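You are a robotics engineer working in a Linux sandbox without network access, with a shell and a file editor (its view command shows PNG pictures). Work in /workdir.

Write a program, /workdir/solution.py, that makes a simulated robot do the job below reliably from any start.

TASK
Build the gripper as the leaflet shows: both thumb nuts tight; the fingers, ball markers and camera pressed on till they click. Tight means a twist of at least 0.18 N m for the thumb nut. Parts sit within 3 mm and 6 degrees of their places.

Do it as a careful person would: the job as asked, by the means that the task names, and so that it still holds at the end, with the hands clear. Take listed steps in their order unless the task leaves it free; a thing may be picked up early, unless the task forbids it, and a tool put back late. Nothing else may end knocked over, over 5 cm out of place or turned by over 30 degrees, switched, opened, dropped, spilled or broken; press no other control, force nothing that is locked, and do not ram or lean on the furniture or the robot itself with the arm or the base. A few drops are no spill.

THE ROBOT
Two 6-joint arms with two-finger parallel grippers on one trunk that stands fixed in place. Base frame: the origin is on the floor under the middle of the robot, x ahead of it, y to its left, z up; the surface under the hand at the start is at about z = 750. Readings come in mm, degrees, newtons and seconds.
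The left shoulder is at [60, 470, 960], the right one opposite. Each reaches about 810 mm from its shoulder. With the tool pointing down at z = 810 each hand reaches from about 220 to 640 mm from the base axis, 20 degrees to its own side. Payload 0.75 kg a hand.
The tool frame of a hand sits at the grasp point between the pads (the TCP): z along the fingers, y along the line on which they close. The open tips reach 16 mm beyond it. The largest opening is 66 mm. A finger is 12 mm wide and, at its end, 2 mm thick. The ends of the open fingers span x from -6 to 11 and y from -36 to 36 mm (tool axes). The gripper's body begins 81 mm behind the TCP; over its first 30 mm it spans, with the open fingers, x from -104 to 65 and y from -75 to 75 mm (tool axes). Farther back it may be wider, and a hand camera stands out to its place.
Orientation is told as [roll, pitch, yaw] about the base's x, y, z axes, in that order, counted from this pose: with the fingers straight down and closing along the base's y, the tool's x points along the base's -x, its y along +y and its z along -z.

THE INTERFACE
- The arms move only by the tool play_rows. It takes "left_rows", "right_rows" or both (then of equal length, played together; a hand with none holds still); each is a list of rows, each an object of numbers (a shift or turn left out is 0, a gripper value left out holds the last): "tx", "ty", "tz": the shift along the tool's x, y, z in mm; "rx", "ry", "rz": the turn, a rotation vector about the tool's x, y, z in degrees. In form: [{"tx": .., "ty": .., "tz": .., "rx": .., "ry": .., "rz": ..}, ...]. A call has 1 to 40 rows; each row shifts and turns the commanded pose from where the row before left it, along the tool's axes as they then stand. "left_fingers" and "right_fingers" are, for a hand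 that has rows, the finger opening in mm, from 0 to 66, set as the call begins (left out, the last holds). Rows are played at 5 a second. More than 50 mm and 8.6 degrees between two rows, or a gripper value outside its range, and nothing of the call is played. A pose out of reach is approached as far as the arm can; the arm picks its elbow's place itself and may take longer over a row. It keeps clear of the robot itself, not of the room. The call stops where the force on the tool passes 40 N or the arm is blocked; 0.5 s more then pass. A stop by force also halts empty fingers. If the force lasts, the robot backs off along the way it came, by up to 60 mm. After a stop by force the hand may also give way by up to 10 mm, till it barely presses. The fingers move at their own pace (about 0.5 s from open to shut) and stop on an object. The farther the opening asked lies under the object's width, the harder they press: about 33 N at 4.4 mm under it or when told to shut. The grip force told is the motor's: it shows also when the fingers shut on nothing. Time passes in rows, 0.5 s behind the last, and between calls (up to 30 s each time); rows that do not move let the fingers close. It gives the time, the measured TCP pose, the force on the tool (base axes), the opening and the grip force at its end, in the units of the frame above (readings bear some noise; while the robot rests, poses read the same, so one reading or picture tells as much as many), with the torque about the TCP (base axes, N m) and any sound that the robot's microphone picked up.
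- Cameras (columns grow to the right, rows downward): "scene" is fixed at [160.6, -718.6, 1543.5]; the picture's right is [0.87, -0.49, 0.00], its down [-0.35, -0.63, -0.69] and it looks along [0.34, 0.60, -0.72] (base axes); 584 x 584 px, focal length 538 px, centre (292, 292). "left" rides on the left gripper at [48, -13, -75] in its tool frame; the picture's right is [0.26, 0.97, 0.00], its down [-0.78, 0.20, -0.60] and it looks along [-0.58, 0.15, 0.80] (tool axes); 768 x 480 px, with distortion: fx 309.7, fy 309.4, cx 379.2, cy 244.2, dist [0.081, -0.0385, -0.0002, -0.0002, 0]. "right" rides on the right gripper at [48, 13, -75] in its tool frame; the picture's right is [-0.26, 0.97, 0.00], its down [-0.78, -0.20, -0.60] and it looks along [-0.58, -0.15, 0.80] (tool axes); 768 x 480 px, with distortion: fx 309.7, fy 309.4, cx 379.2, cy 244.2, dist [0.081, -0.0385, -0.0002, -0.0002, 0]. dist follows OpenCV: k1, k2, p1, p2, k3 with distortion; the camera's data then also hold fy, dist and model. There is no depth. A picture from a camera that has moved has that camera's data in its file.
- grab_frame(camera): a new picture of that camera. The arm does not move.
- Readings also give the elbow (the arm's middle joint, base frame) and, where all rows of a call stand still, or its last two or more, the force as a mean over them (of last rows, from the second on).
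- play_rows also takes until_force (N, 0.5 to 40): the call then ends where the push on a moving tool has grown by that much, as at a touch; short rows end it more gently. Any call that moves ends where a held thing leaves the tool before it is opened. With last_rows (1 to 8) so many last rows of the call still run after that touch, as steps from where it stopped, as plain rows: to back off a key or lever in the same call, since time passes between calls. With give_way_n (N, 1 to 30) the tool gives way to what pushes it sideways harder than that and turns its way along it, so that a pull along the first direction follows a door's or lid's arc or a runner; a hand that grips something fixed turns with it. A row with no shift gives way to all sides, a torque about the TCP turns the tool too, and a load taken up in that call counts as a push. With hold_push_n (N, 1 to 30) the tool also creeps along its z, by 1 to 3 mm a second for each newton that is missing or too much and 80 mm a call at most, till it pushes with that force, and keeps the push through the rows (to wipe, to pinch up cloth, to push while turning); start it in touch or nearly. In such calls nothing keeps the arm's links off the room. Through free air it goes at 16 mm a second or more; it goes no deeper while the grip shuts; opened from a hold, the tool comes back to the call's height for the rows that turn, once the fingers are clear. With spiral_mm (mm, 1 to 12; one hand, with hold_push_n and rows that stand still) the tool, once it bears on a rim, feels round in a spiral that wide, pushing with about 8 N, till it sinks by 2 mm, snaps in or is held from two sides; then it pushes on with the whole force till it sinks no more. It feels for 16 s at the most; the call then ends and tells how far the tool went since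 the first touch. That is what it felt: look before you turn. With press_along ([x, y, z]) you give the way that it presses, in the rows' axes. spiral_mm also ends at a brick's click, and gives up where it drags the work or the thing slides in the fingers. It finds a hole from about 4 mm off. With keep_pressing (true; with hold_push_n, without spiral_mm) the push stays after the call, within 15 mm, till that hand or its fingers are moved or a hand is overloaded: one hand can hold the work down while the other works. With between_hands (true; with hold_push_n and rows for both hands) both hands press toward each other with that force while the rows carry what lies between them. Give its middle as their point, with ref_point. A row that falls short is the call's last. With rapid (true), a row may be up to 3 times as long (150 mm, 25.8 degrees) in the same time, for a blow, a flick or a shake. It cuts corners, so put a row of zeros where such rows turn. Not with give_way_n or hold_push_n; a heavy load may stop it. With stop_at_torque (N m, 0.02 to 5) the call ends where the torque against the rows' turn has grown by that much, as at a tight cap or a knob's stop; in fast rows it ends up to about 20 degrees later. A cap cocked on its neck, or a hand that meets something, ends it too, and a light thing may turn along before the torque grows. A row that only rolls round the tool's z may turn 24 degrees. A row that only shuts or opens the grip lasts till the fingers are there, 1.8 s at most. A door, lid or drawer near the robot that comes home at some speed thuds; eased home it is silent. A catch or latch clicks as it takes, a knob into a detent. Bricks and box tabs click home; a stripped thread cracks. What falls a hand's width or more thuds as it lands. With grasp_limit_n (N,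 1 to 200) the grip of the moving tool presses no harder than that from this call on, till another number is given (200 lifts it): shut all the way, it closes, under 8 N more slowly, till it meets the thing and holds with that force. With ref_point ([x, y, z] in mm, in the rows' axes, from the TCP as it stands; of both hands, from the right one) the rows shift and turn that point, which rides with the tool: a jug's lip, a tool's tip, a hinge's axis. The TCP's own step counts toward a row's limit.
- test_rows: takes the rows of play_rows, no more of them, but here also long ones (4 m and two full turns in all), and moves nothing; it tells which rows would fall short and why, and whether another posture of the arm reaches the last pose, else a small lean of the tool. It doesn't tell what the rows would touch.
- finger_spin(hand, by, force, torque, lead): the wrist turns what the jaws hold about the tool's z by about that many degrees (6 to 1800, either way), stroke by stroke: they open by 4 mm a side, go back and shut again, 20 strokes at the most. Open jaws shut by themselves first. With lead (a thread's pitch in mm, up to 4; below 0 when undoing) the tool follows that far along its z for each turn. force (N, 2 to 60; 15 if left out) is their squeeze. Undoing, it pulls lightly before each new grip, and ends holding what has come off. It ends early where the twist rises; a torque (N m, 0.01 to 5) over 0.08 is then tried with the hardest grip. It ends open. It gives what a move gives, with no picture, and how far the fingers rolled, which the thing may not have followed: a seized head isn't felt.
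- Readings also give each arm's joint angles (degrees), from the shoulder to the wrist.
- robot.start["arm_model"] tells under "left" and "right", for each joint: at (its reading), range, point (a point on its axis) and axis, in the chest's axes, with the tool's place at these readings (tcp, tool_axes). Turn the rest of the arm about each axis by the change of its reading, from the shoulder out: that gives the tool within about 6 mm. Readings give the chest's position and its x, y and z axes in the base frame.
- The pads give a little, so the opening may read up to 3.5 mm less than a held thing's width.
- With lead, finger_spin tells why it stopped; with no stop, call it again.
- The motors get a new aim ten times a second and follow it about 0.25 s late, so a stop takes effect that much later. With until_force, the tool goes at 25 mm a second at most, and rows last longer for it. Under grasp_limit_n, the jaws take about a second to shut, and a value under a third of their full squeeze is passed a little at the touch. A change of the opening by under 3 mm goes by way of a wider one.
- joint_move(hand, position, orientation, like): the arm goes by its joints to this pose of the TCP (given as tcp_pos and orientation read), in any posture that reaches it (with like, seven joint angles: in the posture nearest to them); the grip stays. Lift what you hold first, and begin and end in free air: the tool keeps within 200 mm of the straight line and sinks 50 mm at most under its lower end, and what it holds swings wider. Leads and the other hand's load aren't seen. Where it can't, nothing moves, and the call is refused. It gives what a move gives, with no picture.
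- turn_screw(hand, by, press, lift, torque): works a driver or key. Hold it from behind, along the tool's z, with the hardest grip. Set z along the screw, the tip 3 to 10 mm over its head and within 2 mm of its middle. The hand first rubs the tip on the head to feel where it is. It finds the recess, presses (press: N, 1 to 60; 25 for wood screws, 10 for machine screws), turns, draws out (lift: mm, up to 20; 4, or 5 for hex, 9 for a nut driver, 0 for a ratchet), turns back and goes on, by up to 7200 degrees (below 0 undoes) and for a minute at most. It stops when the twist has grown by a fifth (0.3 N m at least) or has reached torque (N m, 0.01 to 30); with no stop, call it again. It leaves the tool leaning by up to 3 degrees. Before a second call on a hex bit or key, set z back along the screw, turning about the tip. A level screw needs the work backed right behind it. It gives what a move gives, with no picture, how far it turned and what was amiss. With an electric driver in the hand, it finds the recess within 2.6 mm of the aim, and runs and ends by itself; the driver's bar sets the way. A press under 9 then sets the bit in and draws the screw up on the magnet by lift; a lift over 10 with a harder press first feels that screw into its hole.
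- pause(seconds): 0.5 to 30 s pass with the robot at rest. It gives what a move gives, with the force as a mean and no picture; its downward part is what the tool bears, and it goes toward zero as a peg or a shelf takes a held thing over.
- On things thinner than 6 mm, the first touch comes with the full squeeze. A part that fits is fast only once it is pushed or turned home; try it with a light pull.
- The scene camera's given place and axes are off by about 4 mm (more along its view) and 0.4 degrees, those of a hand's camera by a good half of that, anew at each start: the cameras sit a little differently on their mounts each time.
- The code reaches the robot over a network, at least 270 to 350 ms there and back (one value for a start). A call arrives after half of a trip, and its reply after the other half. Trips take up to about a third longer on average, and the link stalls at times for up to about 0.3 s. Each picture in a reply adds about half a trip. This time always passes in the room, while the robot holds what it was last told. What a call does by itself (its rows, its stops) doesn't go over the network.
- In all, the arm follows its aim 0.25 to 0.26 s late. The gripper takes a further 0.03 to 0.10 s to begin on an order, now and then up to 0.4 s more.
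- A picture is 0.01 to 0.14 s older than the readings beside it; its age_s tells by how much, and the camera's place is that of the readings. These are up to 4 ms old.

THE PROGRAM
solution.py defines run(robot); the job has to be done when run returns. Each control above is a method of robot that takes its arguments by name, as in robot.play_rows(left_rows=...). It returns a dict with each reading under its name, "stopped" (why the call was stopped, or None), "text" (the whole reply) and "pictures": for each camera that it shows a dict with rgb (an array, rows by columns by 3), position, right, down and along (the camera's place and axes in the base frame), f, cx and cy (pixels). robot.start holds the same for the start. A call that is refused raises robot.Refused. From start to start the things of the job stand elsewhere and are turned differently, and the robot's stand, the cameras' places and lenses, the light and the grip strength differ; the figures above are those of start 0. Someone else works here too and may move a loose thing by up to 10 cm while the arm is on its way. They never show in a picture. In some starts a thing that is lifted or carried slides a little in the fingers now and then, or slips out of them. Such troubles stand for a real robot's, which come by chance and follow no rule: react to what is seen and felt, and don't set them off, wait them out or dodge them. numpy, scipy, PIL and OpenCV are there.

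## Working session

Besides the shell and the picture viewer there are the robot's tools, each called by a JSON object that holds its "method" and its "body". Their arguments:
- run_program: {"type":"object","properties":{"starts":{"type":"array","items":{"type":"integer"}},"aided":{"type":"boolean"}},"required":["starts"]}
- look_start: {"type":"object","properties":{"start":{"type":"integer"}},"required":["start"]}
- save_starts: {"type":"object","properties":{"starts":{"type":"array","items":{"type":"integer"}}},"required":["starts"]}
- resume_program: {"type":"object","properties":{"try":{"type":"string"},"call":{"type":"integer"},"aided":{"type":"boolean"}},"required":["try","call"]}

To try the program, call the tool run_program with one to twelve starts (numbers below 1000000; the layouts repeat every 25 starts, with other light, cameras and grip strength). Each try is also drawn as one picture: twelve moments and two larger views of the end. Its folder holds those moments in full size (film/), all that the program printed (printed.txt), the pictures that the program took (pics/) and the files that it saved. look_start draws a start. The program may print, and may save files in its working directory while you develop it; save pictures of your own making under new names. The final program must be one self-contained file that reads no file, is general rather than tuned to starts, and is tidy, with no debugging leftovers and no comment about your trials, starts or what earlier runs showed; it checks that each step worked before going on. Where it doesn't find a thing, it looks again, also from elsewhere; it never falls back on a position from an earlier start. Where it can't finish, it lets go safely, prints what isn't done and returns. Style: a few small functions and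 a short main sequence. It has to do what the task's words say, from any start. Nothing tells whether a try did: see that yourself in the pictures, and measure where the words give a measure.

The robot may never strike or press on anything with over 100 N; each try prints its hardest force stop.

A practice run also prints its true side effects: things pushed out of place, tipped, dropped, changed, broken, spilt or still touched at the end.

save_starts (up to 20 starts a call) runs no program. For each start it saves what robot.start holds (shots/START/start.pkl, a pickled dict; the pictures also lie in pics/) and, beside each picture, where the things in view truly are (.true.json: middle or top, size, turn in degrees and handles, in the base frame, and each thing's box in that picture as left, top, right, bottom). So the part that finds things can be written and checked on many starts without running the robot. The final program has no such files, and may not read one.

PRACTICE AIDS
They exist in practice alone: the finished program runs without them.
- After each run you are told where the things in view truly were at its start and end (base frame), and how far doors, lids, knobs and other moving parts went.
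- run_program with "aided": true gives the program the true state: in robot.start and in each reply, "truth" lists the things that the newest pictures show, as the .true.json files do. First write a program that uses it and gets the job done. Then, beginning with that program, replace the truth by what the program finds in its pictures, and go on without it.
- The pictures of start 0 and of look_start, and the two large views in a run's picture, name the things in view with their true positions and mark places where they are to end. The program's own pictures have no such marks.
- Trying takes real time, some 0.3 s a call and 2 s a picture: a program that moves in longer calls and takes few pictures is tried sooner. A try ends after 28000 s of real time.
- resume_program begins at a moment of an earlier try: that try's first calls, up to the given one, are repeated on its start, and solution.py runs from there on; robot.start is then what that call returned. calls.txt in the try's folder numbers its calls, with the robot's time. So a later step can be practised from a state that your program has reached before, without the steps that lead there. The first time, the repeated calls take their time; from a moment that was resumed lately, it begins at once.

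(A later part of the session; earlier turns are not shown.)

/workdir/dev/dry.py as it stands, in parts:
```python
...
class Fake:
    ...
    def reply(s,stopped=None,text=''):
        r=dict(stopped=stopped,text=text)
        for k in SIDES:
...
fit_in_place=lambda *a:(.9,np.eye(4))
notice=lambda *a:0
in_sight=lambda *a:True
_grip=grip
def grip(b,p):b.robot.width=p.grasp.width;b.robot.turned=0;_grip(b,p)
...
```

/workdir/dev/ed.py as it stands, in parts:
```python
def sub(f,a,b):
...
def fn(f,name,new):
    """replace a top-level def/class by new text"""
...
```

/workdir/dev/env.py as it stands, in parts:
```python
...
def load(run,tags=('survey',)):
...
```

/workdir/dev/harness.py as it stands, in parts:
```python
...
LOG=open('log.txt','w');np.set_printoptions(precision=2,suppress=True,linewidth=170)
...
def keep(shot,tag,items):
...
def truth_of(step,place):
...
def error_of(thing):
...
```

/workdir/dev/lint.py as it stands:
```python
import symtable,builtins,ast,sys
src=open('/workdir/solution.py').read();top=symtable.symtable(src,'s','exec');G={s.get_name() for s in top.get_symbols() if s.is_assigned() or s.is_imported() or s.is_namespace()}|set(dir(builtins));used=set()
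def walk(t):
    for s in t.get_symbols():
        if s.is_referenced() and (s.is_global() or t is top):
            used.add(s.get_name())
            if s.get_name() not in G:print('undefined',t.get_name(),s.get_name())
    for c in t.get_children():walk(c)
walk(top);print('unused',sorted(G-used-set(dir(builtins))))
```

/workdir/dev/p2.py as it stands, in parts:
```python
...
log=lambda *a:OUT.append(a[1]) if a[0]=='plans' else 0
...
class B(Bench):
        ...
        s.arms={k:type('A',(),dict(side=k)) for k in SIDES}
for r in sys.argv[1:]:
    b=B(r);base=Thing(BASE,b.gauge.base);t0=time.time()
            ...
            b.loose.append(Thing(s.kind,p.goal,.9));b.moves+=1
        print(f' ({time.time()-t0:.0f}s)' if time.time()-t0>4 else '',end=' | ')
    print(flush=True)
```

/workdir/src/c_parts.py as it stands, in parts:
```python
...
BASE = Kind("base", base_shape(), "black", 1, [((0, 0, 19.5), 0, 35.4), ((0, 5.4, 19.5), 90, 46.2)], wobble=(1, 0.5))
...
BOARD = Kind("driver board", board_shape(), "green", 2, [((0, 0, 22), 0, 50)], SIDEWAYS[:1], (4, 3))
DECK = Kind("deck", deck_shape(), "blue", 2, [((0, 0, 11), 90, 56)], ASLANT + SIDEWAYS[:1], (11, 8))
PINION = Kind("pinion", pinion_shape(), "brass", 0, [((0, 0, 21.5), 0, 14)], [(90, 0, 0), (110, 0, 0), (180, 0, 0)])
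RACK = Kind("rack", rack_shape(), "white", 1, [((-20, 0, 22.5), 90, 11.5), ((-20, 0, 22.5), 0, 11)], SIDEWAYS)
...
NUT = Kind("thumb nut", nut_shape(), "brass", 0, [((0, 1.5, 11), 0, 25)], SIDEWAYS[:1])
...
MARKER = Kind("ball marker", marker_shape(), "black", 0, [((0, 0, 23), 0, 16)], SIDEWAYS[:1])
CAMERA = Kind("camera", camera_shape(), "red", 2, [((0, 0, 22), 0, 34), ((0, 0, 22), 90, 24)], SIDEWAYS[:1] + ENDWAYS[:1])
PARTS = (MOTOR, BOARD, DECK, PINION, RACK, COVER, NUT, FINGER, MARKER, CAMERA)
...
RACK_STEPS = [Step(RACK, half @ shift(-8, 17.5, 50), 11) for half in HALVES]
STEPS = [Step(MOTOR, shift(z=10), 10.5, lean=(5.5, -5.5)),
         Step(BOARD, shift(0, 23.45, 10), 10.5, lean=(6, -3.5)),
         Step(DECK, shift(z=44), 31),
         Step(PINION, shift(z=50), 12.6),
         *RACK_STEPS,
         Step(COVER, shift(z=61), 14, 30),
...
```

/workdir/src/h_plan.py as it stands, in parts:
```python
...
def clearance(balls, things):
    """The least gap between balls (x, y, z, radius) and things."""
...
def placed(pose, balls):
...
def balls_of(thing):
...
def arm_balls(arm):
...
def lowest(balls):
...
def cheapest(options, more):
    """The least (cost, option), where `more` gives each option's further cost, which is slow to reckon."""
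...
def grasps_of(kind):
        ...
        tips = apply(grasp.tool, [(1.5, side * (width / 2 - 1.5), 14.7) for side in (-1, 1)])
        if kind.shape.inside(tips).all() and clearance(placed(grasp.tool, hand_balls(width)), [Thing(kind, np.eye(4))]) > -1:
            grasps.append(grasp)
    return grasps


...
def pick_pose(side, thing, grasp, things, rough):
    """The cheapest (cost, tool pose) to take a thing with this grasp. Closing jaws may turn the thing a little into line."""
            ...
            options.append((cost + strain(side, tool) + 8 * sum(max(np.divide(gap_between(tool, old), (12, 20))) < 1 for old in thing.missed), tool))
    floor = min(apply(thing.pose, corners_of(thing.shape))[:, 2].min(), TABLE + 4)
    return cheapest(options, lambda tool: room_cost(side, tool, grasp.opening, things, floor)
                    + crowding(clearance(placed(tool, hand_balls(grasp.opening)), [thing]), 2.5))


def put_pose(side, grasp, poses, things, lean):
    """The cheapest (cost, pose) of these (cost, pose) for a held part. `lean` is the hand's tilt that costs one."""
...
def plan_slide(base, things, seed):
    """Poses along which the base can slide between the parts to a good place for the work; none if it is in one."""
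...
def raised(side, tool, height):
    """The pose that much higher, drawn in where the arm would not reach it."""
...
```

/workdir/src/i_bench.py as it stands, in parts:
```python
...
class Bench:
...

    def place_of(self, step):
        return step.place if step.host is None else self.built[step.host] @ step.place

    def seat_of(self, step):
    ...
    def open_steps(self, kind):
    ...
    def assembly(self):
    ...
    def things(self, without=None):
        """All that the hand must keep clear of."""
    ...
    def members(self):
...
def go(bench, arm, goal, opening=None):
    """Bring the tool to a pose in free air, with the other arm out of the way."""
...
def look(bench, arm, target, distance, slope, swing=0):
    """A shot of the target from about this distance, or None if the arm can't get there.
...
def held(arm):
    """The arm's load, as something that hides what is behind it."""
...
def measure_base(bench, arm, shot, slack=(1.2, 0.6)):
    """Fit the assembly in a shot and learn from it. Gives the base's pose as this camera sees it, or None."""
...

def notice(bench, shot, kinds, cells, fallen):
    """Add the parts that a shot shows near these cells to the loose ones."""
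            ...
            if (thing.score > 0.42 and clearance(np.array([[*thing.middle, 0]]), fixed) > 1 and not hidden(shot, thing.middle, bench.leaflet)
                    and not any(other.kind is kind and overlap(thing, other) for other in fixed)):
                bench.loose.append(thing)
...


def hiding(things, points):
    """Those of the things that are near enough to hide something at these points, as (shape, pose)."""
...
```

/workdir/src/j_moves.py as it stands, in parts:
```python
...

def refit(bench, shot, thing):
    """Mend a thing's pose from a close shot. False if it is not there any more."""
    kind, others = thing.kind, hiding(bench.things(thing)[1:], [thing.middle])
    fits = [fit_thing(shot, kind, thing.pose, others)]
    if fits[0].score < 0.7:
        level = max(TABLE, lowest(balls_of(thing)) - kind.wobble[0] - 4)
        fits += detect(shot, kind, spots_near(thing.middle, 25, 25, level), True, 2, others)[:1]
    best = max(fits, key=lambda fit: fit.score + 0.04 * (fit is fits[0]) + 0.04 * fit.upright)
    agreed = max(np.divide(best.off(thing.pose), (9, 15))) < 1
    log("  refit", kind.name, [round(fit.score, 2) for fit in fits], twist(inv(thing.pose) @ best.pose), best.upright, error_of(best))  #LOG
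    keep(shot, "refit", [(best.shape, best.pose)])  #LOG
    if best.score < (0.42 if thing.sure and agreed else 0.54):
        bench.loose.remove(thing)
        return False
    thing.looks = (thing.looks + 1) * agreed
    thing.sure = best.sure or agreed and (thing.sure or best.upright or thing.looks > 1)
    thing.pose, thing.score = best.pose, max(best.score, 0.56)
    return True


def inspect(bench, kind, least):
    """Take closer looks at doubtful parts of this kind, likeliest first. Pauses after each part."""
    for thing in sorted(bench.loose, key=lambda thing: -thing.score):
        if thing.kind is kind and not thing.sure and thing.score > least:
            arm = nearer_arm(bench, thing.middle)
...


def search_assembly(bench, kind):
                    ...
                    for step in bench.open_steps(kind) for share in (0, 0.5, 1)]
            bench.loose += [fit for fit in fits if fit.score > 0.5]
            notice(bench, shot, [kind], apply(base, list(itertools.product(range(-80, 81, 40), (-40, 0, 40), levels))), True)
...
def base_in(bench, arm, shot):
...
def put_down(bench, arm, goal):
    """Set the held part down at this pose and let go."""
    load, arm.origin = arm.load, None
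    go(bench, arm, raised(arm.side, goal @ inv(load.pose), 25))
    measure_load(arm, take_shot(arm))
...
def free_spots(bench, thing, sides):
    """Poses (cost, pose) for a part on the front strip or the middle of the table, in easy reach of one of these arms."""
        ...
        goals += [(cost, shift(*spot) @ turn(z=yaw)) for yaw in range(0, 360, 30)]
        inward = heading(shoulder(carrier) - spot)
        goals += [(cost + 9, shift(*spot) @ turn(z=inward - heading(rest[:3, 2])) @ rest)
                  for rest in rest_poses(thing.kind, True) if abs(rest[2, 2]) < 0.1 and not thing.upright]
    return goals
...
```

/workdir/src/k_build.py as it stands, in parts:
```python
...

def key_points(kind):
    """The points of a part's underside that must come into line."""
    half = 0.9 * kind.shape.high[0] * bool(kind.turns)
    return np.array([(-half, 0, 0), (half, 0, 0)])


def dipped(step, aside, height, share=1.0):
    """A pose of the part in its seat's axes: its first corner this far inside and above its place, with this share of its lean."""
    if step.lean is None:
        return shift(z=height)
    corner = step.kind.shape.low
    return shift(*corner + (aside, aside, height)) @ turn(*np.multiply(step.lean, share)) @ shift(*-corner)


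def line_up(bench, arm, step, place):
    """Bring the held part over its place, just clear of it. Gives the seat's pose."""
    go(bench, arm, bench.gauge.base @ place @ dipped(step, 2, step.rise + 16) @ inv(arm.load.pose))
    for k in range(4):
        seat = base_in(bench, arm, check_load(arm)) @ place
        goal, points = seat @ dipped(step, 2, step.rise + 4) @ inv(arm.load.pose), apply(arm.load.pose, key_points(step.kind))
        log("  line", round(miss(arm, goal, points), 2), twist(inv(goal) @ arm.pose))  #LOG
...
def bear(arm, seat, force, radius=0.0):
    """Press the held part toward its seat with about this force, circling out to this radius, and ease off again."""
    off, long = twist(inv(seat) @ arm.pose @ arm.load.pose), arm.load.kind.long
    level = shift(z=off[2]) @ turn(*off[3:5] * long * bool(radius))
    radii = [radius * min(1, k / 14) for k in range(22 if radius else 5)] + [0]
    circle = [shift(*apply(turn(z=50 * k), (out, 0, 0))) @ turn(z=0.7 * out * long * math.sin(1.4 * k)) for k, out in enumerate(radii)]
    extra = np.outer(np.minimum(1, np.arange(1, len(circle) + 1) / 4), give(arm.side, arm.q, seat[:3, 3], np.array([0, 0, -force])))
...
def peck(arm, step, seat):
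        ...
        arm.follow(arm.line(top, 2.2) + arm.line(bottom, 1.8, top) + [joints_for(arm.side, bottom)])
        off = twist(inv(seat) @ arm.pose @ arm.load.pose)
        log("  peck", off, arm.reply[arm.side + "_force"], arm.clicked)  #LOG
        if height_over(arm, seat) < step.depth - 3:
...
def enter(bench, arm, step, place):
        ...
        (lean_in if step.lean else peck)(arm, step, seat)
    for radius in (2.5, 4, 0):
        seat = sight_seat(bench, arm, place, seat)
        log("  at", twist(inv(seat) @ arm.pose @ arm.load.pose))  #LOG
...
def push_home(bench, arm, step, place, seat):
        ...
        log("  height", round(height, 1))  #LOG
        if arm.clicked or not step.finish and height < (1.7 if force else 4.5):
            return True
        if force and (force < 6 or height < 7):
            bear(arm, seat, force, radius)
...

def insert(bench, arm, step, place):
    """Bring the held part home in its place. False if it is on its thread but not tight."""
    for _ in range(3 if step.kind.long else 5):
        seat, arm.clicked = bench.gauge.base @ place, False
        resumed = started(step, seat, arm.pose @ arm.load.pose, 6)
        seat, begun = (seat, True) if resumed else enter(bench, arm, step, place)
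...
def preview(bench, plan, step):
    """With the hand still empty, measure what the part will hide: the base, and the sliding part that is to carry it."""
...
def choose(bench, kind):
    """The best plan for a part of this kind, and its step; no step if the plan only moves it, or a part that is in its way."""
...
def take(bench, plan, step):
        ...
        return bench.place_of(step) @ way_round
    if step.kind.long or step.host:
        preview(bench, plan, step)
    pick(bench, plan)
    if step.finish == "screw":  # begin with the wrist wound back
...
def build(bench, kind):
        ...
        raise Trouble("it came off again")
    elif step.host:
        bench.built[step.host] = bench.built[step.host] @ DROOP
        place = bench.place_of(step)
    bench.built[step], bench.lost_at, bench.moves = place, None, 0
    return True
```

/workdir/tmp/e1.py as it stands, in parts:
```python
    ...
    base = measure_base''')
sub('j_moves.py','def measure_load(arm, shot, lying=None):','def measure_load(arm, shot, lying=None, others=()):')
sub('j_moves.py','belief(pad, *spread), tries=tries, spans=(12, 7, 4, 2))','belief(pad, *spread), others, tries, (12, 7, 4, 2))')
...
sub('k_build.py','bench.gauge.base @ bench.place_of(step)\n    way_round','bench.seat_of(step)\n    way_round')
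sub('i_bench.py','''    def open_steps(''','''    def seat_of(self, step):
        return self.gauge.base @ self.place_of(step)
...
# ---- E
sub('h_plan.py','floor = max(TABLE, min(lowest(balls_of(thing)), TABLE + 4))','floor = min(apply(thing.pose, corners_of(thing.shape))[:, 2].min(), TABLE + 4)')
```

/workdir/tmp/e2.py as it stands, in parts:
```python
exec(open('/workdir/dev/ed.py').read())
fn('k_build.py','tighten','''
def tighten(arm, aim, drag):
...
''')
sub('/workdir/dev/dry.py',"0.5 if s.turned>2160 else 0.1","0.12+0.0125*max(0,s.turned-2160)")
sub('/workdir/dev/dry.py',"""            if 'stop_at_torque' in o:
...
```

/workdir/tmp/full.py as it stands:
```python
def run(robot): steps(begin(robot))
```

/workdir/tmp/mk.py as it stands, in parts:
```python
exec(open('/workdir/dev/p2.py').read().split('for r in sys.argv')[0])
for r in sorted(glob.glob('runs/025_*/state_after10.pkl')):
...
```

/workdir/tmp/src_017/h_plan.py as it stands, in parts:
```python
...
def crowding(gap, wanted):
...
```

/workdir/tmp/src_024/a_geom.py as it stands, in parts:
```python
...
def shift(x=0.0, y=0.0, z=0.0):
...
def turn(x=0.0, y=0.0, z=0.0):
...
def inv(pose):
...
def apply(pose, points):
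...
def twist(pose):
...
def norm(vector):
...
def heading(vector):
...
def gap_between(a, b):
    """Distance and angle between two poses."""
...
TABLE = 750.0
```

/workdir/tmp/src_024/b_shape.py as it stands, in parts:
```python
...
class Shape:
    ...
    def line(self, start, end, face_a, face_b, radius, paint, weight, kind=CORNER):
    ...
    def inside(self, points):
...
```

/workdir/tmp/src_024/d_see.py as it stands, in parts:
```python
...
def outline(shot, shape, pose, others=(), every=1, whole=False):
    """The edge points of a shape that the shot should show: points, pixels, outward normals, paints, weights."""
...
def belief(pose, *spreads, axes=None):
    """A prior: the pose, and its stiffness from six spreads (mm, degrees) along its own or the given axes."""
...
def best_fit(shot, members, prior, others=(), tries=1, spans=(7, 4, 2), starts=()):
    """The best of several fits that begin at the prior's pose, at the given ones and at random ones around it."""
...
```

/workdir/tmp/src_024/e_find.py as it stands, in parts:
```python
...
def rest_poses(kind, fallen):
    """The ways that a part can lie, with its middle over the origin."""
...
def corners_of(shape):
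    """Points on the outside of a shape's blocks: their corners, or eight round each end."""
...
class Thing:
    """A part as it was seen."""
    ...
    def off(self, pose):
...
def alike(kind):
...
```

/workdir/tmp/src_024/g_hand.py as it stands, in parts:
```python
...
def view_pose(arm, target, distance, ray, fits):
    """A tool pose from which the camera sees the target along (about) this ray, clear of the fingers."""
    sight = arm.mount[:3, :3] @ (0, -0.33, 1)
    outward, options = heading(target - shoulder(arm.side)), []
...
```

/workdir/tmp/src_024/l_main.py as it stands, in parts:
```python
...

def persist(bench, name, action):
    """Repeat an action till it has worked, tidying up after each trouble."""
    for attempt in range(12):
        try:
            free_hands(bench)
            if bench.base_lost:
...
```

```bash
cd /workdir; cp -r src tmp/src_025; cat > tmp/e.py <<'E'
exec(open('/workdir/dev/ed.py').read())
# planning
sub('h_plan.py','''        if kind.shape.inside(tips).all() and clearance(placed(grasp.tool, hand_balls(width)), [Thing(kind, np.eye(4))]) > -1:
            grasps.append(grasp)
''','''        end_on = kind is MARKER and 0 < pitch < 40  # the camera would see nothing but the white ball
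        if kind.shape.inside(tips).all() and not end_on:
            shut, ajar = (clearance(placed(grasp.tool, hand_balls(width + more)), [Thing(kind, np.eye(4))]) for more in (0, 6))
            grasp.cost += crowding(max(0, ajar), 3)
            grasps += [grasp] * bool(shut > -1)
''')
fn('h_plan.py','route','''
def within_limits(path):
    """Joint angles made continuous from the first on, and held within the joints' ranges."""
    return list(np.unwrap(path, period=360, axis=0).clip(LIMITS[0] - 2, LIMITS[1] + 2))


def route(arm, goal, things):
    """Joint angles that lead up, over the things and down to the goal."""
    balls, start, routes = arm_balls(arm), arm.pose, []
    near = norm((goal - start)[:2, 3]) < 70 and gap_between(start, goal)[1] < 30
    for height in (0,) * near + (95, 130, 165, 210):
        up, over = (raised(arm.side, tool, TABLE + height - lowest(placed(tool, balls))) for tool in (start, goal))
        rise = within_limits([arm.q] + arm.line(up, 25))[1:]
        *descent, last = within_limits([joints_for(arm.side, goal)] + arm.line(over, 16, goal))
        count = int(max(gap_between(up, over)[0] / 28, np.abs(last - rise[-1]).max() / 5.5)) + 2
        middle = [rise[-1] + (last - rise[-1]) * (1 - math.cos(math.pi * (k + 1) / count)) / 2 for k in range(count)]
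        swept = [placed(tool_at(arm.side, q), balls) for q in middle]
        gap = min(min(clearance(points, things), lowest(points) - TABLE - height + 40) for points in swept)
        routes.append((gap, rise + middle + descent[::-1]))
        if gap > (22 if height else 4):
            break
    return max(routes, key=lambda item: item[0])[1]
''')
sub('g_hand.py','''    """A tool pose from which the camera sees the target along (about) this ray, clear of the fingers."""
    sight = arm.mount[:3, :3] @ (0, -0.33, 1)''','''    """A tool pose from which the camera sees the target along (about) this ray, clear of the fingers and their load."""
    sight = arm.mount[:3, :3] @ (0, -0.33 if arm.load is None else -0.55, 1)''')
# plausibility
sub('i_bench.py','''def notice(bench, shot, kinds, cells, fallen):''','''def key_points(kind):
    """The points of a part's underside that must come into line."""
    half = 0.9 * kind.shape.high[0] * bool(kind.turns)
    return np.array([(-half, 0, 0), (half, 0, 0)])


def started(step, seat, pose, play=4.0):
    """Whether a part at this pose has begun to go into its place."""
    points = apply(inv(seat) @ pose, key_points(step.kind))
    return (pose[2, 2] > 0.95 and norm(points.mean(0)[:2]) < play
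            and -4 < points[:, 2].max() < step.depth + (2 if step.finish == "screw" else -3))


def possible(bench, thing):
    """Whether a loose part can be there: not inside the assembly, unless it is going into its place."""
    return (clearance(balls_of(thing) * (1, 1, 1, 0), bench.assembly()) > -4
            or any(started(step, bench.seat_of(step), thing.pose) for step in bench.open_steps(thing.kind)))


def notice(bench, shot, kinds, cells, fallen):''')
fn('k_build.py','key_points','');fn('k_build.py','started','')
sub('i_bench.py','''                    and not any(other.kind is kind and overlap(thing, other) for other in fixed)):''','''                    and possible(bench, thing) and not any(other.kind is kind and overlap(thing, other) for other in fixed)):''')
fn('j_moves.py','refit','''
def refit(bench, shot, thing):
    """Mend a thing's pose from a close shot. False if it is not there any more."""
    kind, others = thing.kind, hiding(bench.things(thing)[1:], [thing.middle])
    known = [other for other in bench.loose if other.sure and other is not thing]
    fits = [fit_thing(shot, kind, thing.pose, others)]
    if fits[0].score < (0.55 if thing.sure and thing.upright else 0.7):
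        level = max(TABLE, lowest(balls_of(thing)) - kind.wobble[0] - 4)
        fits += [fit for fit in detect(shot, kind, spots_near(thing.middle, 25, 25, level), True, 2, others)
                 if possible(bench, fit) and not any(overlap(fit, other) for other in known)][:1]
    best = max(fits, key=lambda fit: fit.score + 0.04 * (fit is fits[0]) + 0.04 * fit.upright)
    agreed = max(np.divide(best.off(thing.pose), (9, 15))) < 1
    log("  refit", kind.name, [round(fit.score, 2) for fit in fits], twist(inv(thing.pose) @ best.pose), best.upright, error_of(best))  #LOG
    keep(shot, "refit", [(best.shape, best.pose)])  #LOG
    if best.score < (0.42 if thing.sure and agreed else 0.54) or not possible(bench, best):
        bench.loose.remove(thing)
        return False
    thing.looks = (thing.looks + 1) * agreed
    thing.sure = best.sure or agreed and (thing.sure or best.upright or thing.looks > 1)
    thing.pose, thing.score = best.pose, max(best.score, 0.56)
    bench.loose = [other for other in bench.loose if other is thing or other.kind is not kind or not overlap(thing, other)]
    return True
''')
sub('j_moves.py','''        if thing.kind is kind and not thing.sure and thing.score > least:''','''        if thing.kind is kind and not thing.sure and thing.score > least and thing in bench.loose:''')
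sub('j_moves.py','''            bench.loose += [fit for fit in fits if fit.score > 0.5]''','''            bench.loose += [fit for fit in fits if fit.score > 0.5 and possible(bench, fit)]''')
sub('j_moves.py','''    """Set the held part down at this pose and let go."""
    load, arm.origin = arm.load, None
''','''    """Set the held part down at this pose, or turned a little if the arm needs that, and let go."""
    load, arm.origin, middle = arm.load, None, apply(goal, arm.load.shape.middle)
    turned = {yaw: shift(*middle) @ turn(z=yaw) @ shift(*-middle) @ goal for yaw in (0, -15, 15, -35, 35)}
    goal = turned[min(turned, key=lambda yaw: strain(arm.side, turned[yaw] @ inv(load.pose)) + abs(yaw) / 5)]
''')
# building
sub('k_build.py','''    off, long = twist(inv(seat) @ arm.pose @ arm.load.pose), arm.load.kind.long
    level = shift(z=off[2]) @ turn(*off[3:5] * long * bool(radius))''','''    off = twist(inv(seat) @ arm.pose @ arm.load.pose)
    level = shift(z=off[2]) @ turn(*off[3:5] * arm.load.kind.long * bool(radius))''')
sub('k_build.py','turn(z=0.7 * out * long * math.sin(1.4 * k))','turn(z=0.7 * out * math.sin(1.4 * k))')
sub('k_build.py','    for radius in (2.5, 4, 0):\n','    for radius in (0,) if step.host else (2.5, 4, 0):  # circling would drag a sliding host along\n')
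sub('k_build.py','''        if arm.clicked or not step.finish and height < (1.7 if force else 4.5):
            return True
''','''        if step.finish and not force and abs(height) < 1.5:  # pressed hard and fully down: the click went unheard
            arm.clicked = True
        if arm.clicked or not step.finish and -4 < height < (1.7 if force else 4.5):
            return True
        if height < -4:
            break
''')
sub('k_build.py','''def insert(bench, arm, step, place):
    """Bring the held part home in its place. False if it is on its thread but not tight."""
    for _ in range(3 if step.kind.long else 5):
        seat, arm.clicked = bench.gauge.base @ place, False
''','''def sight_host(bench, arm, step):
    """Measure where the sliding part that is to carry a step's part stands in its slot."""
    host, peg = step.host, apply(step.place, (0, 0, 4))
    for swing in (0, 60, -60):
        shot = look(bench, arm, apply(bench.seat_of(step), (0, 0, 8)), 170, 0.65, swing)
        base = shot and measure_base(bench, arm, shot)
        if base is not None:
            seat = base @ host.place
            others = [(shape, base @ place) for shape, place in bench.members() if place is not bench.built[host]] + held(arm)
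            pose, match, _ = best_fit(shot, [(host.kind.shape, np.eye(4))], belief(seat, 12, 0.7, 0.4, 1.2, 0.3, 0.7), others,
                                      spans=(3, 2), starts=[seat @ shift(x) for x in range(-14, 15, 2)])
            shown = (outline(shot, host.kind.shape, pose, others)[0][:, 2] > peg[2]).sum()
            log("  host", round(match, 2), shown, apply(inv(seat) @ pose, peg) - peg, truth_of(host, host.place))  #LOG
            keep(shot, "host", [(host.kind.shape, pose)])  #LOG
            if match > 0.4 and shown > 10:
                bench.built[host] = host.place @ shift(*(apply(inv(seat) @ pose, peg) - peg)[:2])
                return


def insert(bench, arm, step, place):
    """Bring the held part home in its place. False if it is on its thread but not tight."""
    for attempt in range(3 if step.kind.long else 5):
        if step.host and attempt:
            sight_host(bench, arm, step)
            place = bench.place_of(step)
        seat, arm.clicked = bench.gauge.base @ place, False
''')
fn('k_build.py','preview','')
sub('k_build.py','''    if step.kind.long or step.host:
        preview(bench, plan, step)
''','''    if step.host:
        sight_host(bench, arm, step)
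    elif step.kind.long:  # measure the base from where the part will hide it
        go(bench, arm, shift(z=step.rise + 16) @ plan.goal @ plan.grasp.tool, plan.grasp.opening)
        base_in(bench, arm, take_shot(arm))
''')
E
python tmp/e.py; python dev/lint.py; cat > tmp/up.py <<'E'
exec(open('/workdir/dev/p2.py').read().split('for r in sys.argv')[0])
names=sys.argv[1].split(',')
for kind in [k for k in PARTS if k.name.split()[-1] in names]:
  k0=[i for i,s in enumerate(STEPS) if s.kind is kind][0]
  for ri,rest in enumerate(rest_poses(kind,True)[1:]):
    for P in ((600,-430,754),(330,-200,750),(520,330,754)):
      print(kind.name,kind.falls[ri],P,end=': ')
      for yaw in range(0,360,72):
        b=B('runs/025_start120/state_after13.pkl');b.built={s:p for s,p in b.built.items() if STEPS.index(s)<k0};b.loose=[Thing(kind,shift(*P)@turn(z=yaw)@rest,.9)];t0=time.time()
        for _ in range(3):
            try:p,d=choose(b,kind)
            except Trouble:print('NONE',end='');break
            b.loose.remove(p.thing);print(f"{p.side[0]}{p.grasp.pitch}/{p.cost:.0f}{'' if d else '>U ' if p.goal[2,2]>.9 else '>L '}",end='')
            if d or p.goal[2,2]>.9:break
            b.loose.append(Thing(kind,p.goal,.9));b.moves+=1
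        print(f'({time.time()-t0:.0f}s)' if time.time()-t0>6 else '',end=' | ')
      print(flush=True)
E
(timeout 500 python tmp/up.py rack,marker,nut,pinion > tmp/u1.txt 2>&1 & timeout 500 python tmp/up.py motor,board,finger,camera > tmp/u2.txt 2>&1; wait); cat tmp/u1.txt tmp/u2.txt
```

```text
unused ['START', 'mark', 'restore', 'run']
pinion (90, 0, 0) (600, -430, 754): r50/4>U  | r-60/25>U (6s) | r-60/9>U (6s) | r50/4>U  | r-60/6>U (8s) | 
pinion (90, 0, 0) (330, -200, 750): r50/4>U (8s) | r50/4>U (6s) | r-50/4>U (7s) | r-60/8>U (30s) | r50/6>U (11s) | 
pinion (90, 0, 0) (520, 330, 754): l50/4>U  | l-60/24>U (6s) | l50/4>U  | l50/5>U  | l50/5>U  | 
pinion (110, 0, 0) (600, -430, 754): r-60/11>U  | NONE | NONE | r-60/11>U (7s) | r-60/14>U (7s) | 
pinion (110, 0, 0) (330, -200, 750): r-60/11>U (10s) | r-60/10>U (10s) | NONE(11s) | NONE(14s) | NONE(9s) | 
pinion (110, 0, 0) (520, 330, 754): l-60/12>U  | NONE | l-60/12>U  | l-60/12>U (7s) | l-60/12>U (7s) | 
pinion (180, 0, 0) (600, -430, 754): NONE | NONE | NONE | NONE | NONE | 
pinion (180, 0, 0) (330, -200, 750): NONE | NONE | NONE | NONE | NONE | 
pinion (180, 0, 0) (520, 330, 754): NONE | NONE | NONE | NONE | NONE | 
rack (90, 0, 0) (600, -430, 754): r-60/8>U  | r90/16>L r90/14>L r90/14>L (8s) | r90/14>L r90/14>L r90/14>L (8s) | r-60/8>U  | r-60/9>U  | 
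rack (90, 0, 0) (330, -200, 750): r-60/8>U  | r-60/7>U  | r-60/7>U  | r90/14>L r90/14>L r90/14>L (11s) | r-60/8>U  | 
rack (90, 0, 0) (520, 330, 754): l-60/7>U  | l110/20>L l90/14>L l90/14>L (7s) | l-60/7>U  | l-60/8>U  | l-60/8>U  | 
rack (-90, 0, 0) (600, -430, 754): r-60/8>U  | r-60/8>U  | r-60/8>U  | r90/14>L r90/14>L r90/14>L (7s) | r90/17>L r90/14>L r90/14>L (7s) | 
rack (-90, 0, 0) (330, -200, 750): r-60/10>U  | r-60/8>U  | r-60/11>U  | r-60/7>U  | r-60/7>U  | 
rack (-90, 0, 0) (520, 330, 754): l-60/7>U  | l-60/11>U  | l-60/7>U  | l90/14>L l90/14>L l90/14>L (7s) | l-60/9>U  | 
thumb nut (90, 0, 0) (600, -430, 754): r-50/5>U  | NONE(9s) | r-50/13>U (10s) | r-50/5>U (7s) | r-50/7>U (10s) | 
thumb nut (90, 0, 0) (330, -200, 750): r-50/5>U (10s) | r-50/4>U (7s) | r-50/4>U  | r-50/12>U (27s) | r-50/6>U (11s) | 
motor (90, 0, 0) (600, -430, 754): r50/3>U  | r-60/49>U  | r-60/10>U  | r50/3>U  | r-60/5>U  | 
motor (90, 0, 0) (330, -200, 750): r50/3>U  | r50/2>U  | r-50/3>U  | r-60/6>U  | r50/5>U  | 
motor (90, 0, 0) (520, 330, 754): l50/3>U  | l-60/27>U  | l50/3>U  | l50/3>U  | l50/4>U  | 
driver board (90, 0, 0) (600, -430, 754): NONE | NONE | NONE | NONE | NONE | 
driver board (90, 0, 0) (330, -200, 750): NONE | NONE | NONE | NONE | NONE | 
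driver board (90, 0, 0) (520, 330, 754): NONE | NONE | NONE | NONE | NONE | 
finger (90, 0, 0) (600, -430, 754): r50/3>U  | r90/13>L r-70/11>U (14s) | r-70/11>U  | r50/3>U  | r50/5>U  | 
finger (90, 0, 0) (330, -200, 750): r50/3>U  | r50/2>U  | r-50/3>U  | r-70/6>U (18s) | r50/4>U  | 
finger (90, 0, 0) (520, 330, 754): l50/3>U  | l-70/7>U  | l50/3>U  | l50/3>U  | l50/3>U  | 
finger (0, 90, 0) (600, -430, 754): r90/17>L r-70/11>U (6s) | r-70/8>U  | r60/6>U  | r60/6>U  | r-70/6>U  | 
finger (0, 90, 0) (330, -200, 750): r-60/5>U  | r-70/6>U  | r-70/6>U  | r-70/8>U  | r60/5>U  | 
finger (0, 90, 0) (520, 330, 754): l-70/6>U  | l60/5>U  | l-70/6>U  | l60/6>U  | l60/6>U  | 
finger (0, -90, 0) (600, -430, 754): r60/7>U  | r60/6>U  | r90/14>L r-70/12>U  | r90/14>L r-70/12>U  | r60/6>U  | 
finger (0, -90, 0) (330, -200, 750): r60/6>U  | r-70/7>U  | r60/5>U  | r-60/6>U  | r-70/8>U (7s) | 
finger (0, -90, 0) (520, 330, 754): l-70/6>U  | l-70/6>U  | l-70/6>U  | l-70/6>U  | l-70/6>U  | 
camera (90, 0, 0) (600, -430, 754): r50/4>U  | NONE | r-60/14>U  | r50/4>U  | r-60/5>U  | 
camera (90, 0, 0) (330, -200, 750): r50/4>U  | r50/3>U  | r-60/4>U  | r-60/14>U (11s) | r-50/6>U  | 
camera (90, 0, 0) (520, 330, 754): l50/4>U  | NONE | l50/4>U  | l-60/4>U  | l-60/4>U  | 
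camera (0, 90, 0) (600, -430, 754): NONE | r-60/7>U  | r50/4>U  | r50/4>U  | r50/5>U  | 
camera (0, 90, 0) (330, -200, 750): r-50/3>U  | r-60/6>U  | r-60/7>U (9s) | r-60/9>U  | r50/3>U  | 
camera (0, 90, 0) (520, 330, 754): l-60/13>U  | l50/3>U  | l50/6>U  | l50/4>U  | l-60/5>U  | 
```

```bash
cd /workdir; grep -h -B1 "slipped out" runs/02[2345]_*/log.txt | grep TROUBLE | cut -d' ' -f3-5 | sort | uniq -c; grep -c "slipped out" runs/02[345]_*/log.txt | tr '\n' ' ' | sed 's/runs.//g; s/.log.txt//g'; cat > tmp/up2.py <<'E'
exec(open('/workdir/dev/p2.py').read().split('for r in sys.argv')[0])
for kind,ri,yaw in ((CAMERA,1,72),(NUT,1,72),(MARKER,1,72),(MARKER,1,0),(PINION,2,72),(PINION,3,0),(BOARD,1,0)):
    b=B('runs/025_start120/state_after13.pkl');t=Thing(kind,shift(600,-430,754)@turn(z=yaw)@rest_poses(kind,True)[ri],.9);b.loose=[t];b.built={}
    print(kind.name,kind.falls[ri-1],sorted({g.pitch for g in grasps_of(kind)}));goals=free_spots(b,t,SIDES);o={}
    for g in grasps_of(kind):
        if g.opening>=min(66,g.width+20) and abs(g.pitch)>=40:
            c=pick_pose('right',t,g,b.things(t),True)[0] if abs(g.pitch)%30==0 or abs(g.pitch)==50 else np.inf
            if c<np.inf:o[g.pitch]=min(o.get(g.pitch,(99,99)),(round(c,1),round(put_pose('right',g,goals,b.things(t),60)[0],1)))
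    print('   ',{k:tuple(map(float,v)) for k,v in o.items()})
E
time python tmp/up2.py
```

```text
      1 ball marker it
      1 cover it slipped
      1 motor it slipped
      2 pinion it slipped
      3 thumb nut it
024_start10:0 024_start13:0 024_start14:0 024_start16:0 024_start18:0 024_start21:0 024_start3:0 024_start4:0 024_start5:0 024_start6:2 024_start8:0 024_start9:0 025_start100:0 025_start101:0 025_start102:0 025_start107:0 025_start111:0 025_start112:2 025_start115:0 025_start117:3 025_start119:0 025_start120:0 025_start122:1 025_start123:0 camera (90, 0, 0) [-150, -140, -130, -120, -110, -100, -90, -80, -70, -60, -50, -40, -30, -20, -10, 0, 10, 20, 30, 40, 50, 60, 70, 80, 90, 100, 110, 120, 130, 140, 150]
    {-120: (1.2, inf), -90: (0.0, inf), 90: (1.1, inf), 120: (1.2, inf)}
thumb nut (90, 0, 0) [-150, -140, -130, -120, -110, -100, -90, -80, -70, -60, -50, -40, -30, -20, -10, 0, 10, 20, 30, 40, 50, 60, 70, 80, 90, 100, 110, 120, 130, 140, 150]
    {-120: (1.1, inf), -90: (0.0, inf), 90: (1.1, inf), 120: (1.2, inf)}
ball marker (90, 0, 0) [-150, -140, -130, -120, -110, -100, -90, -80, -70, -60, -50, -40, -30, -20, -10, 0, 40, 50, 60, 70, 80, 90, 100, 110, 120, 130, 140, 150]
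    {-120: (1.2, inf), -90: (0.0, inf), 90: (1.0, inf), 120: (1.3, inf)}
ball marker (90, 0, 0) [-150, -140, -130, -120, -110, -100, -90, -80, -70, -60, -50, -40, -30, -20, -10, 0, 40, 50, 60, 70, 80, 90, 100, 110, 120, 130, 140, 150]
    {-120: (0.9, inf), -90: (0.0, inf), -60: (0.9, 2.5), -50: (1.6, 2.0), 50: (1.6, 1.4), 60: (0.9, inf), 90: (0.0, inf), 120: (0.9, inf)}
pinion (110, 0, 0) [-100, -90, -80, -70, -60, -50, -40, -30, -20, -10, 0, 10, 20, 30, 40, 50, 60, 70, 80, 90, 100, 110]
    {-90: (17.7, inf)}
pinion (180, 0, 0) [-100, -90, -80, -70, -60, -50, -40, -30, -20, -10, 0, 10, 20, 30, 40, 50, 60, 70, 80, 90, 100, 110]
    {}
driver board (90, 0, 0) [-150, -140, -130, -120, -110, -100, -90, -80, -70, -60, -50, -40, -30, -20, -10, 0, 10, 20, 30, 40, 50, 60, 70, 80, 90, 100, 110, 120, 130, 140, 150]
    {-90: (3.8, inf), 90: (3.8, inf)}
real	0m6.396s
user	0m6.255s
sys	0m0.104s
```

```bash
cd /workdir; cat > tmp/e.py <<'E'
exec(open('/workdir/dev/ed.py').read())
sub('j_moves.py','''        inward = heading(shoulder(carrier) - spot)
        goals += [(cost + 9, shift(*spot) @ turn(z=inward - heading(rest[:3, 2])) @ rest)
                  for rest in rest_poses(thing.kind, True) if abs(rest[2, 2]) < 0.1 and not thing.upright]''','''        inward = heading(shoulder(carrier) - spot)
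        goals += [(cost + 9, shift(*spot) @ turn(z=inward + aside - heading(rest[:3, 2])) @ rest)
                  for rest in rest_poses(thing.kind, True) if abs(rest[2, 2]) < 0.1 and not thing.upright for aside in (-75, 75)]''')
sub('c_parts.py','[((0, 0, 21.5), 0, 14)]','[((0, 0, 21.5), 0, 14), ((0, 0, 6), 0, 23.8)]')
sub('h_plan.py','''    floor = min(apply(thing.pose, corners_of(thing.shape))[:, 2].min(), TABLE + 4)
''','''    heights = apply(thing.pose, corners_of(thing.shape))[:, 2]
    floor = min(heights.min(), TABLE + 4) - 4 * (np.ptp(heights) < 7)  # for a flat thing the tips may bear on the table
''')
E
python tmp/e.py; sed -i 's/for P in ((600,-430,754),(330,-200,750),(520,330,754))/for P in ((600,-430,754),(700,300,754))/' tmp/up.py; (timeout 280 python tmp/up.py rack,marker,nut > tmp/u1.txt 2>&1 & timeout 280 python tmp/up.py board,camera,pinion > tmp/u2.txt 2>&1; wait); cat tmp/u1.txt tmp/u2.txt
```

```text
rack (90, 0, 0) (600, -430, 754): r-60/8>U  | r-90/14>L r-60/7>U  | r90/14>L r-60/7>U  | r-60/8>U  | r-60/9>U  | 
rack (90, 0, 0) (700, 300, 754): l110/31>L l-60/7>U  | NONE | NONE | l-60/10>U  | l-60/11>U  | 
rack (-90, 0, 0) (600, -430, 754): r-60/8>U  | r-60/8>U  | r-60/8>U  | r90/14>L r-60/7>U  | r-90/14>L r-60/7>U  | 
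rack (-90, 0, 0) (700, 300, 754): l-60/18>U  | NONE | NONE | l120/29>L l-60/7>U  | l110/26>L l-60/7>U  | 
thumb nut (90, 0, 0) (600, -430, 754): r-50/5>U  | r-90/12>L r-50/4>U (10s) | r-90/12>L r-50/4>U (12s) | r-50/5>U  | r-50/7>U (6s) | 
thumb nut (90, 0, 0) (700, 300, 754): l-110/21>L l-50/4>U (11s) | l-120/30>L l-50/4>U (12s) | l-90/23>L l-50/4>U (11s) | l50/7>U  | l-80/29>L l-50/4>U (14s) | 
ball marker (90, 0, 0) (600, -430, 754): r-60/6>U  | r-90/13>L r-60/5>U (17s) | r-90/13>L r-60/5>U (17s) | r-60/6>U (7s) | r-60/6>U (7s) | 
ball marker (90, 0, 0) (700, 300, 754): l-110/24>L l-60/5>U (15s) | l-130/26>L l50/7>U (24s) | l-90/33>L l-60/5>U (16s) | l50/8>U (7s) | l-80/33>L l-60/5>U (18s) | 
driver board (90, 0, 0) (600, -430, 754): r-60/7>U  | r-90/19>L r-60/7>U  | r-90/19>L r-60/7>U  | r-60/7>U  | r-60/8>U  | 
driver board (90, 0, 0) (700, 300, 754): NONE | NONE | NONE | l-60/13>U  | NONE | 
pinion (90, 0, 0) (600, -430, 754): r50/4>U  | r-90/13>L r50/4>U (21s) | r-60/9>U (9s) | r50/4>U (6s) | r-60/6>U (9s) | 
pinion (90, 0, 0) (700, 300, 754): l-110/20>L l50/4>U (19s) | l-120/25>L l50/4>U (19s) | l-90/21>L l50/4>U (20s) | l50/4>U  | l-60/22>U (18s) | 
pinion (110, 0, 0) (600, -430, 754): r-60/11>U (9s) | r-110/15>L r50/4>U (18s) | r-100/14>L r50/4>U (19s) | r-60/11>U (11s) | r-60/14>U (11s) | 
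```

```bash
cd /workdir; cat > tmp/e.py <<'E'
exec(open('/workdir/dev/ed.py').read())
sub('l_main.py','''def persist(bench, name, action):
    """Repeat an action till it has worked, tidying up after each trouble."""
    for attempt in range(12):
        try:
''','''PATIENCE = 750.0  # seconds after which no new attempt at a step is begun


def persist(bench, name, action):
    """Repeat an action till it has worked, tidying up after each trouble."""
    deadline = bench.clock() + PATIENCE
    for attempt in itertools.takewhile(lambda _: bench.clock() < deadline, range(15)):
        try:
''')
s=open('/workdir/src/l_main.py').read().replace('the job\n\n\nPATIENCE','the job\n\nPATIENCE');open('/workdir/src/l_main.py','w').write(s)
sub('i_bench.py','''    def place_of(self, step):''','''    def clock(self):
        return max(arm.reply["clock"] for arm in self.arms.values())

    def place_of(self, step):''')
sub('/workdir/dev/dry.py',"r=dict(stopped=stopped,text=text)","r=dict(stopped=stopped,text=text,clock=T[0])")
sub('/workdir/dev/dry.py',"notice=lambda *a:0","notice=lambda *a:0\nbest_fit=lambda sh,m,prior,*a,**k:(prior[0],.9,0)\noutline=lambda *a:(np.ones((20,3))*99,)")
E
python tmp/e.py; cat > tmp/mk.py <<'E'
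exec(open('/workdir/dev/p2.py').read().split('for r in sys.argv')[0])
part=int(sys.argv[1])
for x,y in ((268,-30),(280,-45),(300,-20)):
  for yaw in ((78,90,102),(-78,-90,-102))[part]:
    print(x,y,yaw,end=': ')
    for off in (-12,0,12):
        b=B('runs/025_start120/state_after8.pkl');b.loose=[];b.gauge.base=shift(x,y,750)@turn(z=yaw)
        for h in RACK_STEPS:b.built[h]=h.place@shift(off)
        for s in STEPS[9:]:
            seats=[(0,b.seat_of(s)@same) for same in alike(s.kind)];things=b.things()
            c,g=cheapest([(g.cost+(g.pitch/12)**2,(side,g)) for side in SIDES for g in grasps_of(s.kind) if abs(g.pitch)<=40 and g.opening>=min(66,g.width+20)],lambda o:put_pose(o[0],o[1],seats,things,12)[0]-(o[1].pitch/12)**2)
            print(f'{g[0][0]}{g[1].pitch}/{c:.0f}' if g else 'NONE',end=' ');b.built[s]=b.place_of(s)
        print(end='| ')
    print(flush=True)
E
(timeout 250 python tmp/mk.py 0 > tmp/u1.txt 2>&1 & timeout 250 python tmp/mk.py 1 > tmp/u2.txt 2>&1; wait); cat tmp/u1.txt tmp/u2.txt; timeout 280 python dev/dry.py runs/024_start3/state_survey.pkl
```

```text
268 -30 78: r0/0 l0/0 NONE r-10/4 r-10/2 | r0/0 l0/0 NONE r-10/4 r-20/3 | r0/0 l0/1 NONE r-10/4 r-20/3 | 
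268 -30 90: r0/0 l0/0 r-10/10 l0/6 r-10/2 | r0/0 l0/0 r-10/10 l0/6 r-20/3 | r0/0 l0/1 r-10/6 l0/6 r-20/3 | 
268 -30 102: r0/0 l0/0 r-10/9 l0/10 r-10/2 | r0/0 l0/0 r-10/9 l0/10 r-20/3 | r0/0 l0/1 r-10/4 l0/10 r-20/3 | 
280 -45 78: r0/0 l0/0 r-10/8 l-10/2 r-10/2 | r0/0 r0/0 r-10/8 l-10/2 r-20/3 | r0/0 r0/1 r-10/8 l-10/2 r-20/3 | 
280 -45 90: r0/0 l0/0 r-10/7 r-10/2 r-10/2 | r0/0 r0/0 r-10/7 r-10/2 r-20/3 | r0/0 r0/1 r-10/3 r-10/2 r-20/3 | 
280 -45 102: r0/0 l0/0 r-10/5 l0/7 r-10/2 | r0/0 l0/0 r-10/5 l0/7 r-20/3 | r0/0 r0/1 r-10/2 l0/7 r-20/3 | 
300 -20 78: r0/0 l0/0 l-10/4 r-10/2 r-10/2 | r0/0 l0/0 l-10/4 r-10/2 r-20/3 | r0/0 r0/1 l-10/2 r-10/2 r-20/3 | 
300 -20 90: r0/0 l0/0 l-20/3 r-10/2 r-10/2 | r0/0 l0/0 l-20/3 r-10/2 r-10/4 | r0/0 r0/1 r-10/2 r-10/2 r-10/4 | 
300 -20 102: r0/0 l0/0 r-20/3 r-10/2 r-10/2 | r0/0 l0/0 r-20/3 r-10/2 r-10/5 | r0/0 r0/1 r-10/2 r-10/2 r-10/5 | 
268 -30 -78: l0/0 r0/0 l-20/3 r-10/2 l-10/5 | l0/0 r0/0 l-20/3 r-10/2 l-10/8 | l0/0 r0/1 l-10/2 r-10/2 l-10/8 | 
268 -30 -90: l0/0 r0/0 l-20/3 r-10/2 l-10/3 | l0/0 r0/0 l-20/3 r-10/2 l-10/6 | l0/0 r0/1 l-10/2 r-10/2 l-10/6 | 
268 -30 -102: l0/0 r0/0 r-20/3 r-10/2 l-10/5 | l0/0 r0/0 r-20/3 r-10/2 l-10/8 | l0/0 r0/1 r-10/2 r-10/2 l-10/8 | 
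280 -45 -78: l0/0 r0/0 l-20/3 r-10/2 l-10/2 | l0/0 r0/0 l-20/3 r-10/2 l-10/5 | r0/0 r0/1 l-10/2 r-10/2 l-10/4 | 
280 -45 -90: l0/0 r0/0 l-20/3 r-10/2 l-10/2 | r0/0 r0/0 l-20/3 r-10/2 l-10/4 | r0/0 r0/1 l-10/2 r-10/2 l-10/4 | 
280 -45 -102: r0/0 r0/0 r-20/3 r-10/2 l-10/2 | r0/0 r0/0 r-20/3 r-10/2 l-10/5 | r0/0 r0/1 r-10/2 r-10/2 l-10/4 | 
300 -20 -78: l0/0 r0/0 l-20/3 r-10/2 r-10/2 | l0/0 r0/0 l-20/3 r-10/2 l-20/3 | l0/0 r0/1 l-10/2 r-10/2 l-20/3 | 
300 -20 -90: l0/0 r0/0 l-20/3 r-10/2 l-10/2 | l0/0 r0/0 l-20/3 r-10/2 l-20/3 | r0/0 r0/1 l-10/2 r-10/2 l-20/3 | 
300 -20 -102: l0/0 r0/0 l-10/4 r-10/2 l-10/2 | l0/0 r0/0 l-10/4 r-10/2 l-20/3 | r0/0 r0/1 l-10/2 r-10/2 l-20/3 | 
37 motor 90 | driver board 135 | deck 182 | pinion 272 | rack 320 | rack 362 | cover 416 | thumb nut 573 | thumb nut 719 | finger 767 | finger 813 | ball marker 851 | ball marker 893 | camera 935 | The gripper is built.
cpu 15.574333837
```

```bash
cd /workdir; cat > tmp/e.py <<'E'
exec(open('/workdir/dev/ed.py').read())
fn('h_plan.py','work_cost','''
def work_cost(places):
    """How hard it is for both arms to work on the base at these places (x, y, yaw): too far off, or a marker too near the trunk."""
    along = np.stack([np.cos(np.radians(places[..., 2])), np.sin(np.radians(places[..., 2]))], -1)
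    spans = [np.linalg.norm(places[..., :2] + k * along - shoulder(side)[:2], axis=-1) for side, k in (("left", 0), ("right", 75), ("right", -75))]
    nearest = places[..., 0] - 50 * np.abs(along[..., 0]) - 47 * along[..., 1]
    return sum(((span - 545).clip(0) / 12) ** 2 for span in spans) + ((242 - nearest).clip(0) / 9) ** 2
''')
E
python tmp/e.py; cat > tmp/sl.py <<'E'
exec(open('/workdir/dev/p2.py').read().split('for r in sys.argv')[0])
for r in sorted(glob.glob('runs/02[45]_*/state_survey.pkl')):
    b=B(r);base=Thing(BASE,b.gauge.base);path=plan_slide(base.pose,b.things(base),0);print(r[9:17],twist(path[-1])[[0,1,5]].round() if path else None,end=' ')
E
python tmp/sl.py; python dev/build.py tmp/full.py; python dev/lint.py
```

```text
start10/ [280. -38. -90.] start13/ [284. -37.  91.] start14/ [285. -38.  91.] start16/ [285. -38.  90.] start18/ [280. -37. -90.] start21/ [285. -38.  90.] start3/s [287. -36.  93.] start4/s [284. -37.  90.] start5/s [280. -36. -90.] start6/s [280. -35. -90.] start8/s [280. -38. -90.] start9/s [279. -38. -90.] start100 [285. -37.  90.] start101 [285. -41. -86.] start102 [286. -36.  92.] start107 [280. -37. -90.] start111 [279. -36. -90.] start112 [281. -37. -90.] start115 [278. -38. -90.] start117 [285. -38.  90.] start119 [285. -38.  90.] start120 [277. -36. -90.] start122 [280. -37. -90.] start123 [278. -36. -90.] 2226 lines
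unused ['START', 'mark', 'restore', 'run']
```

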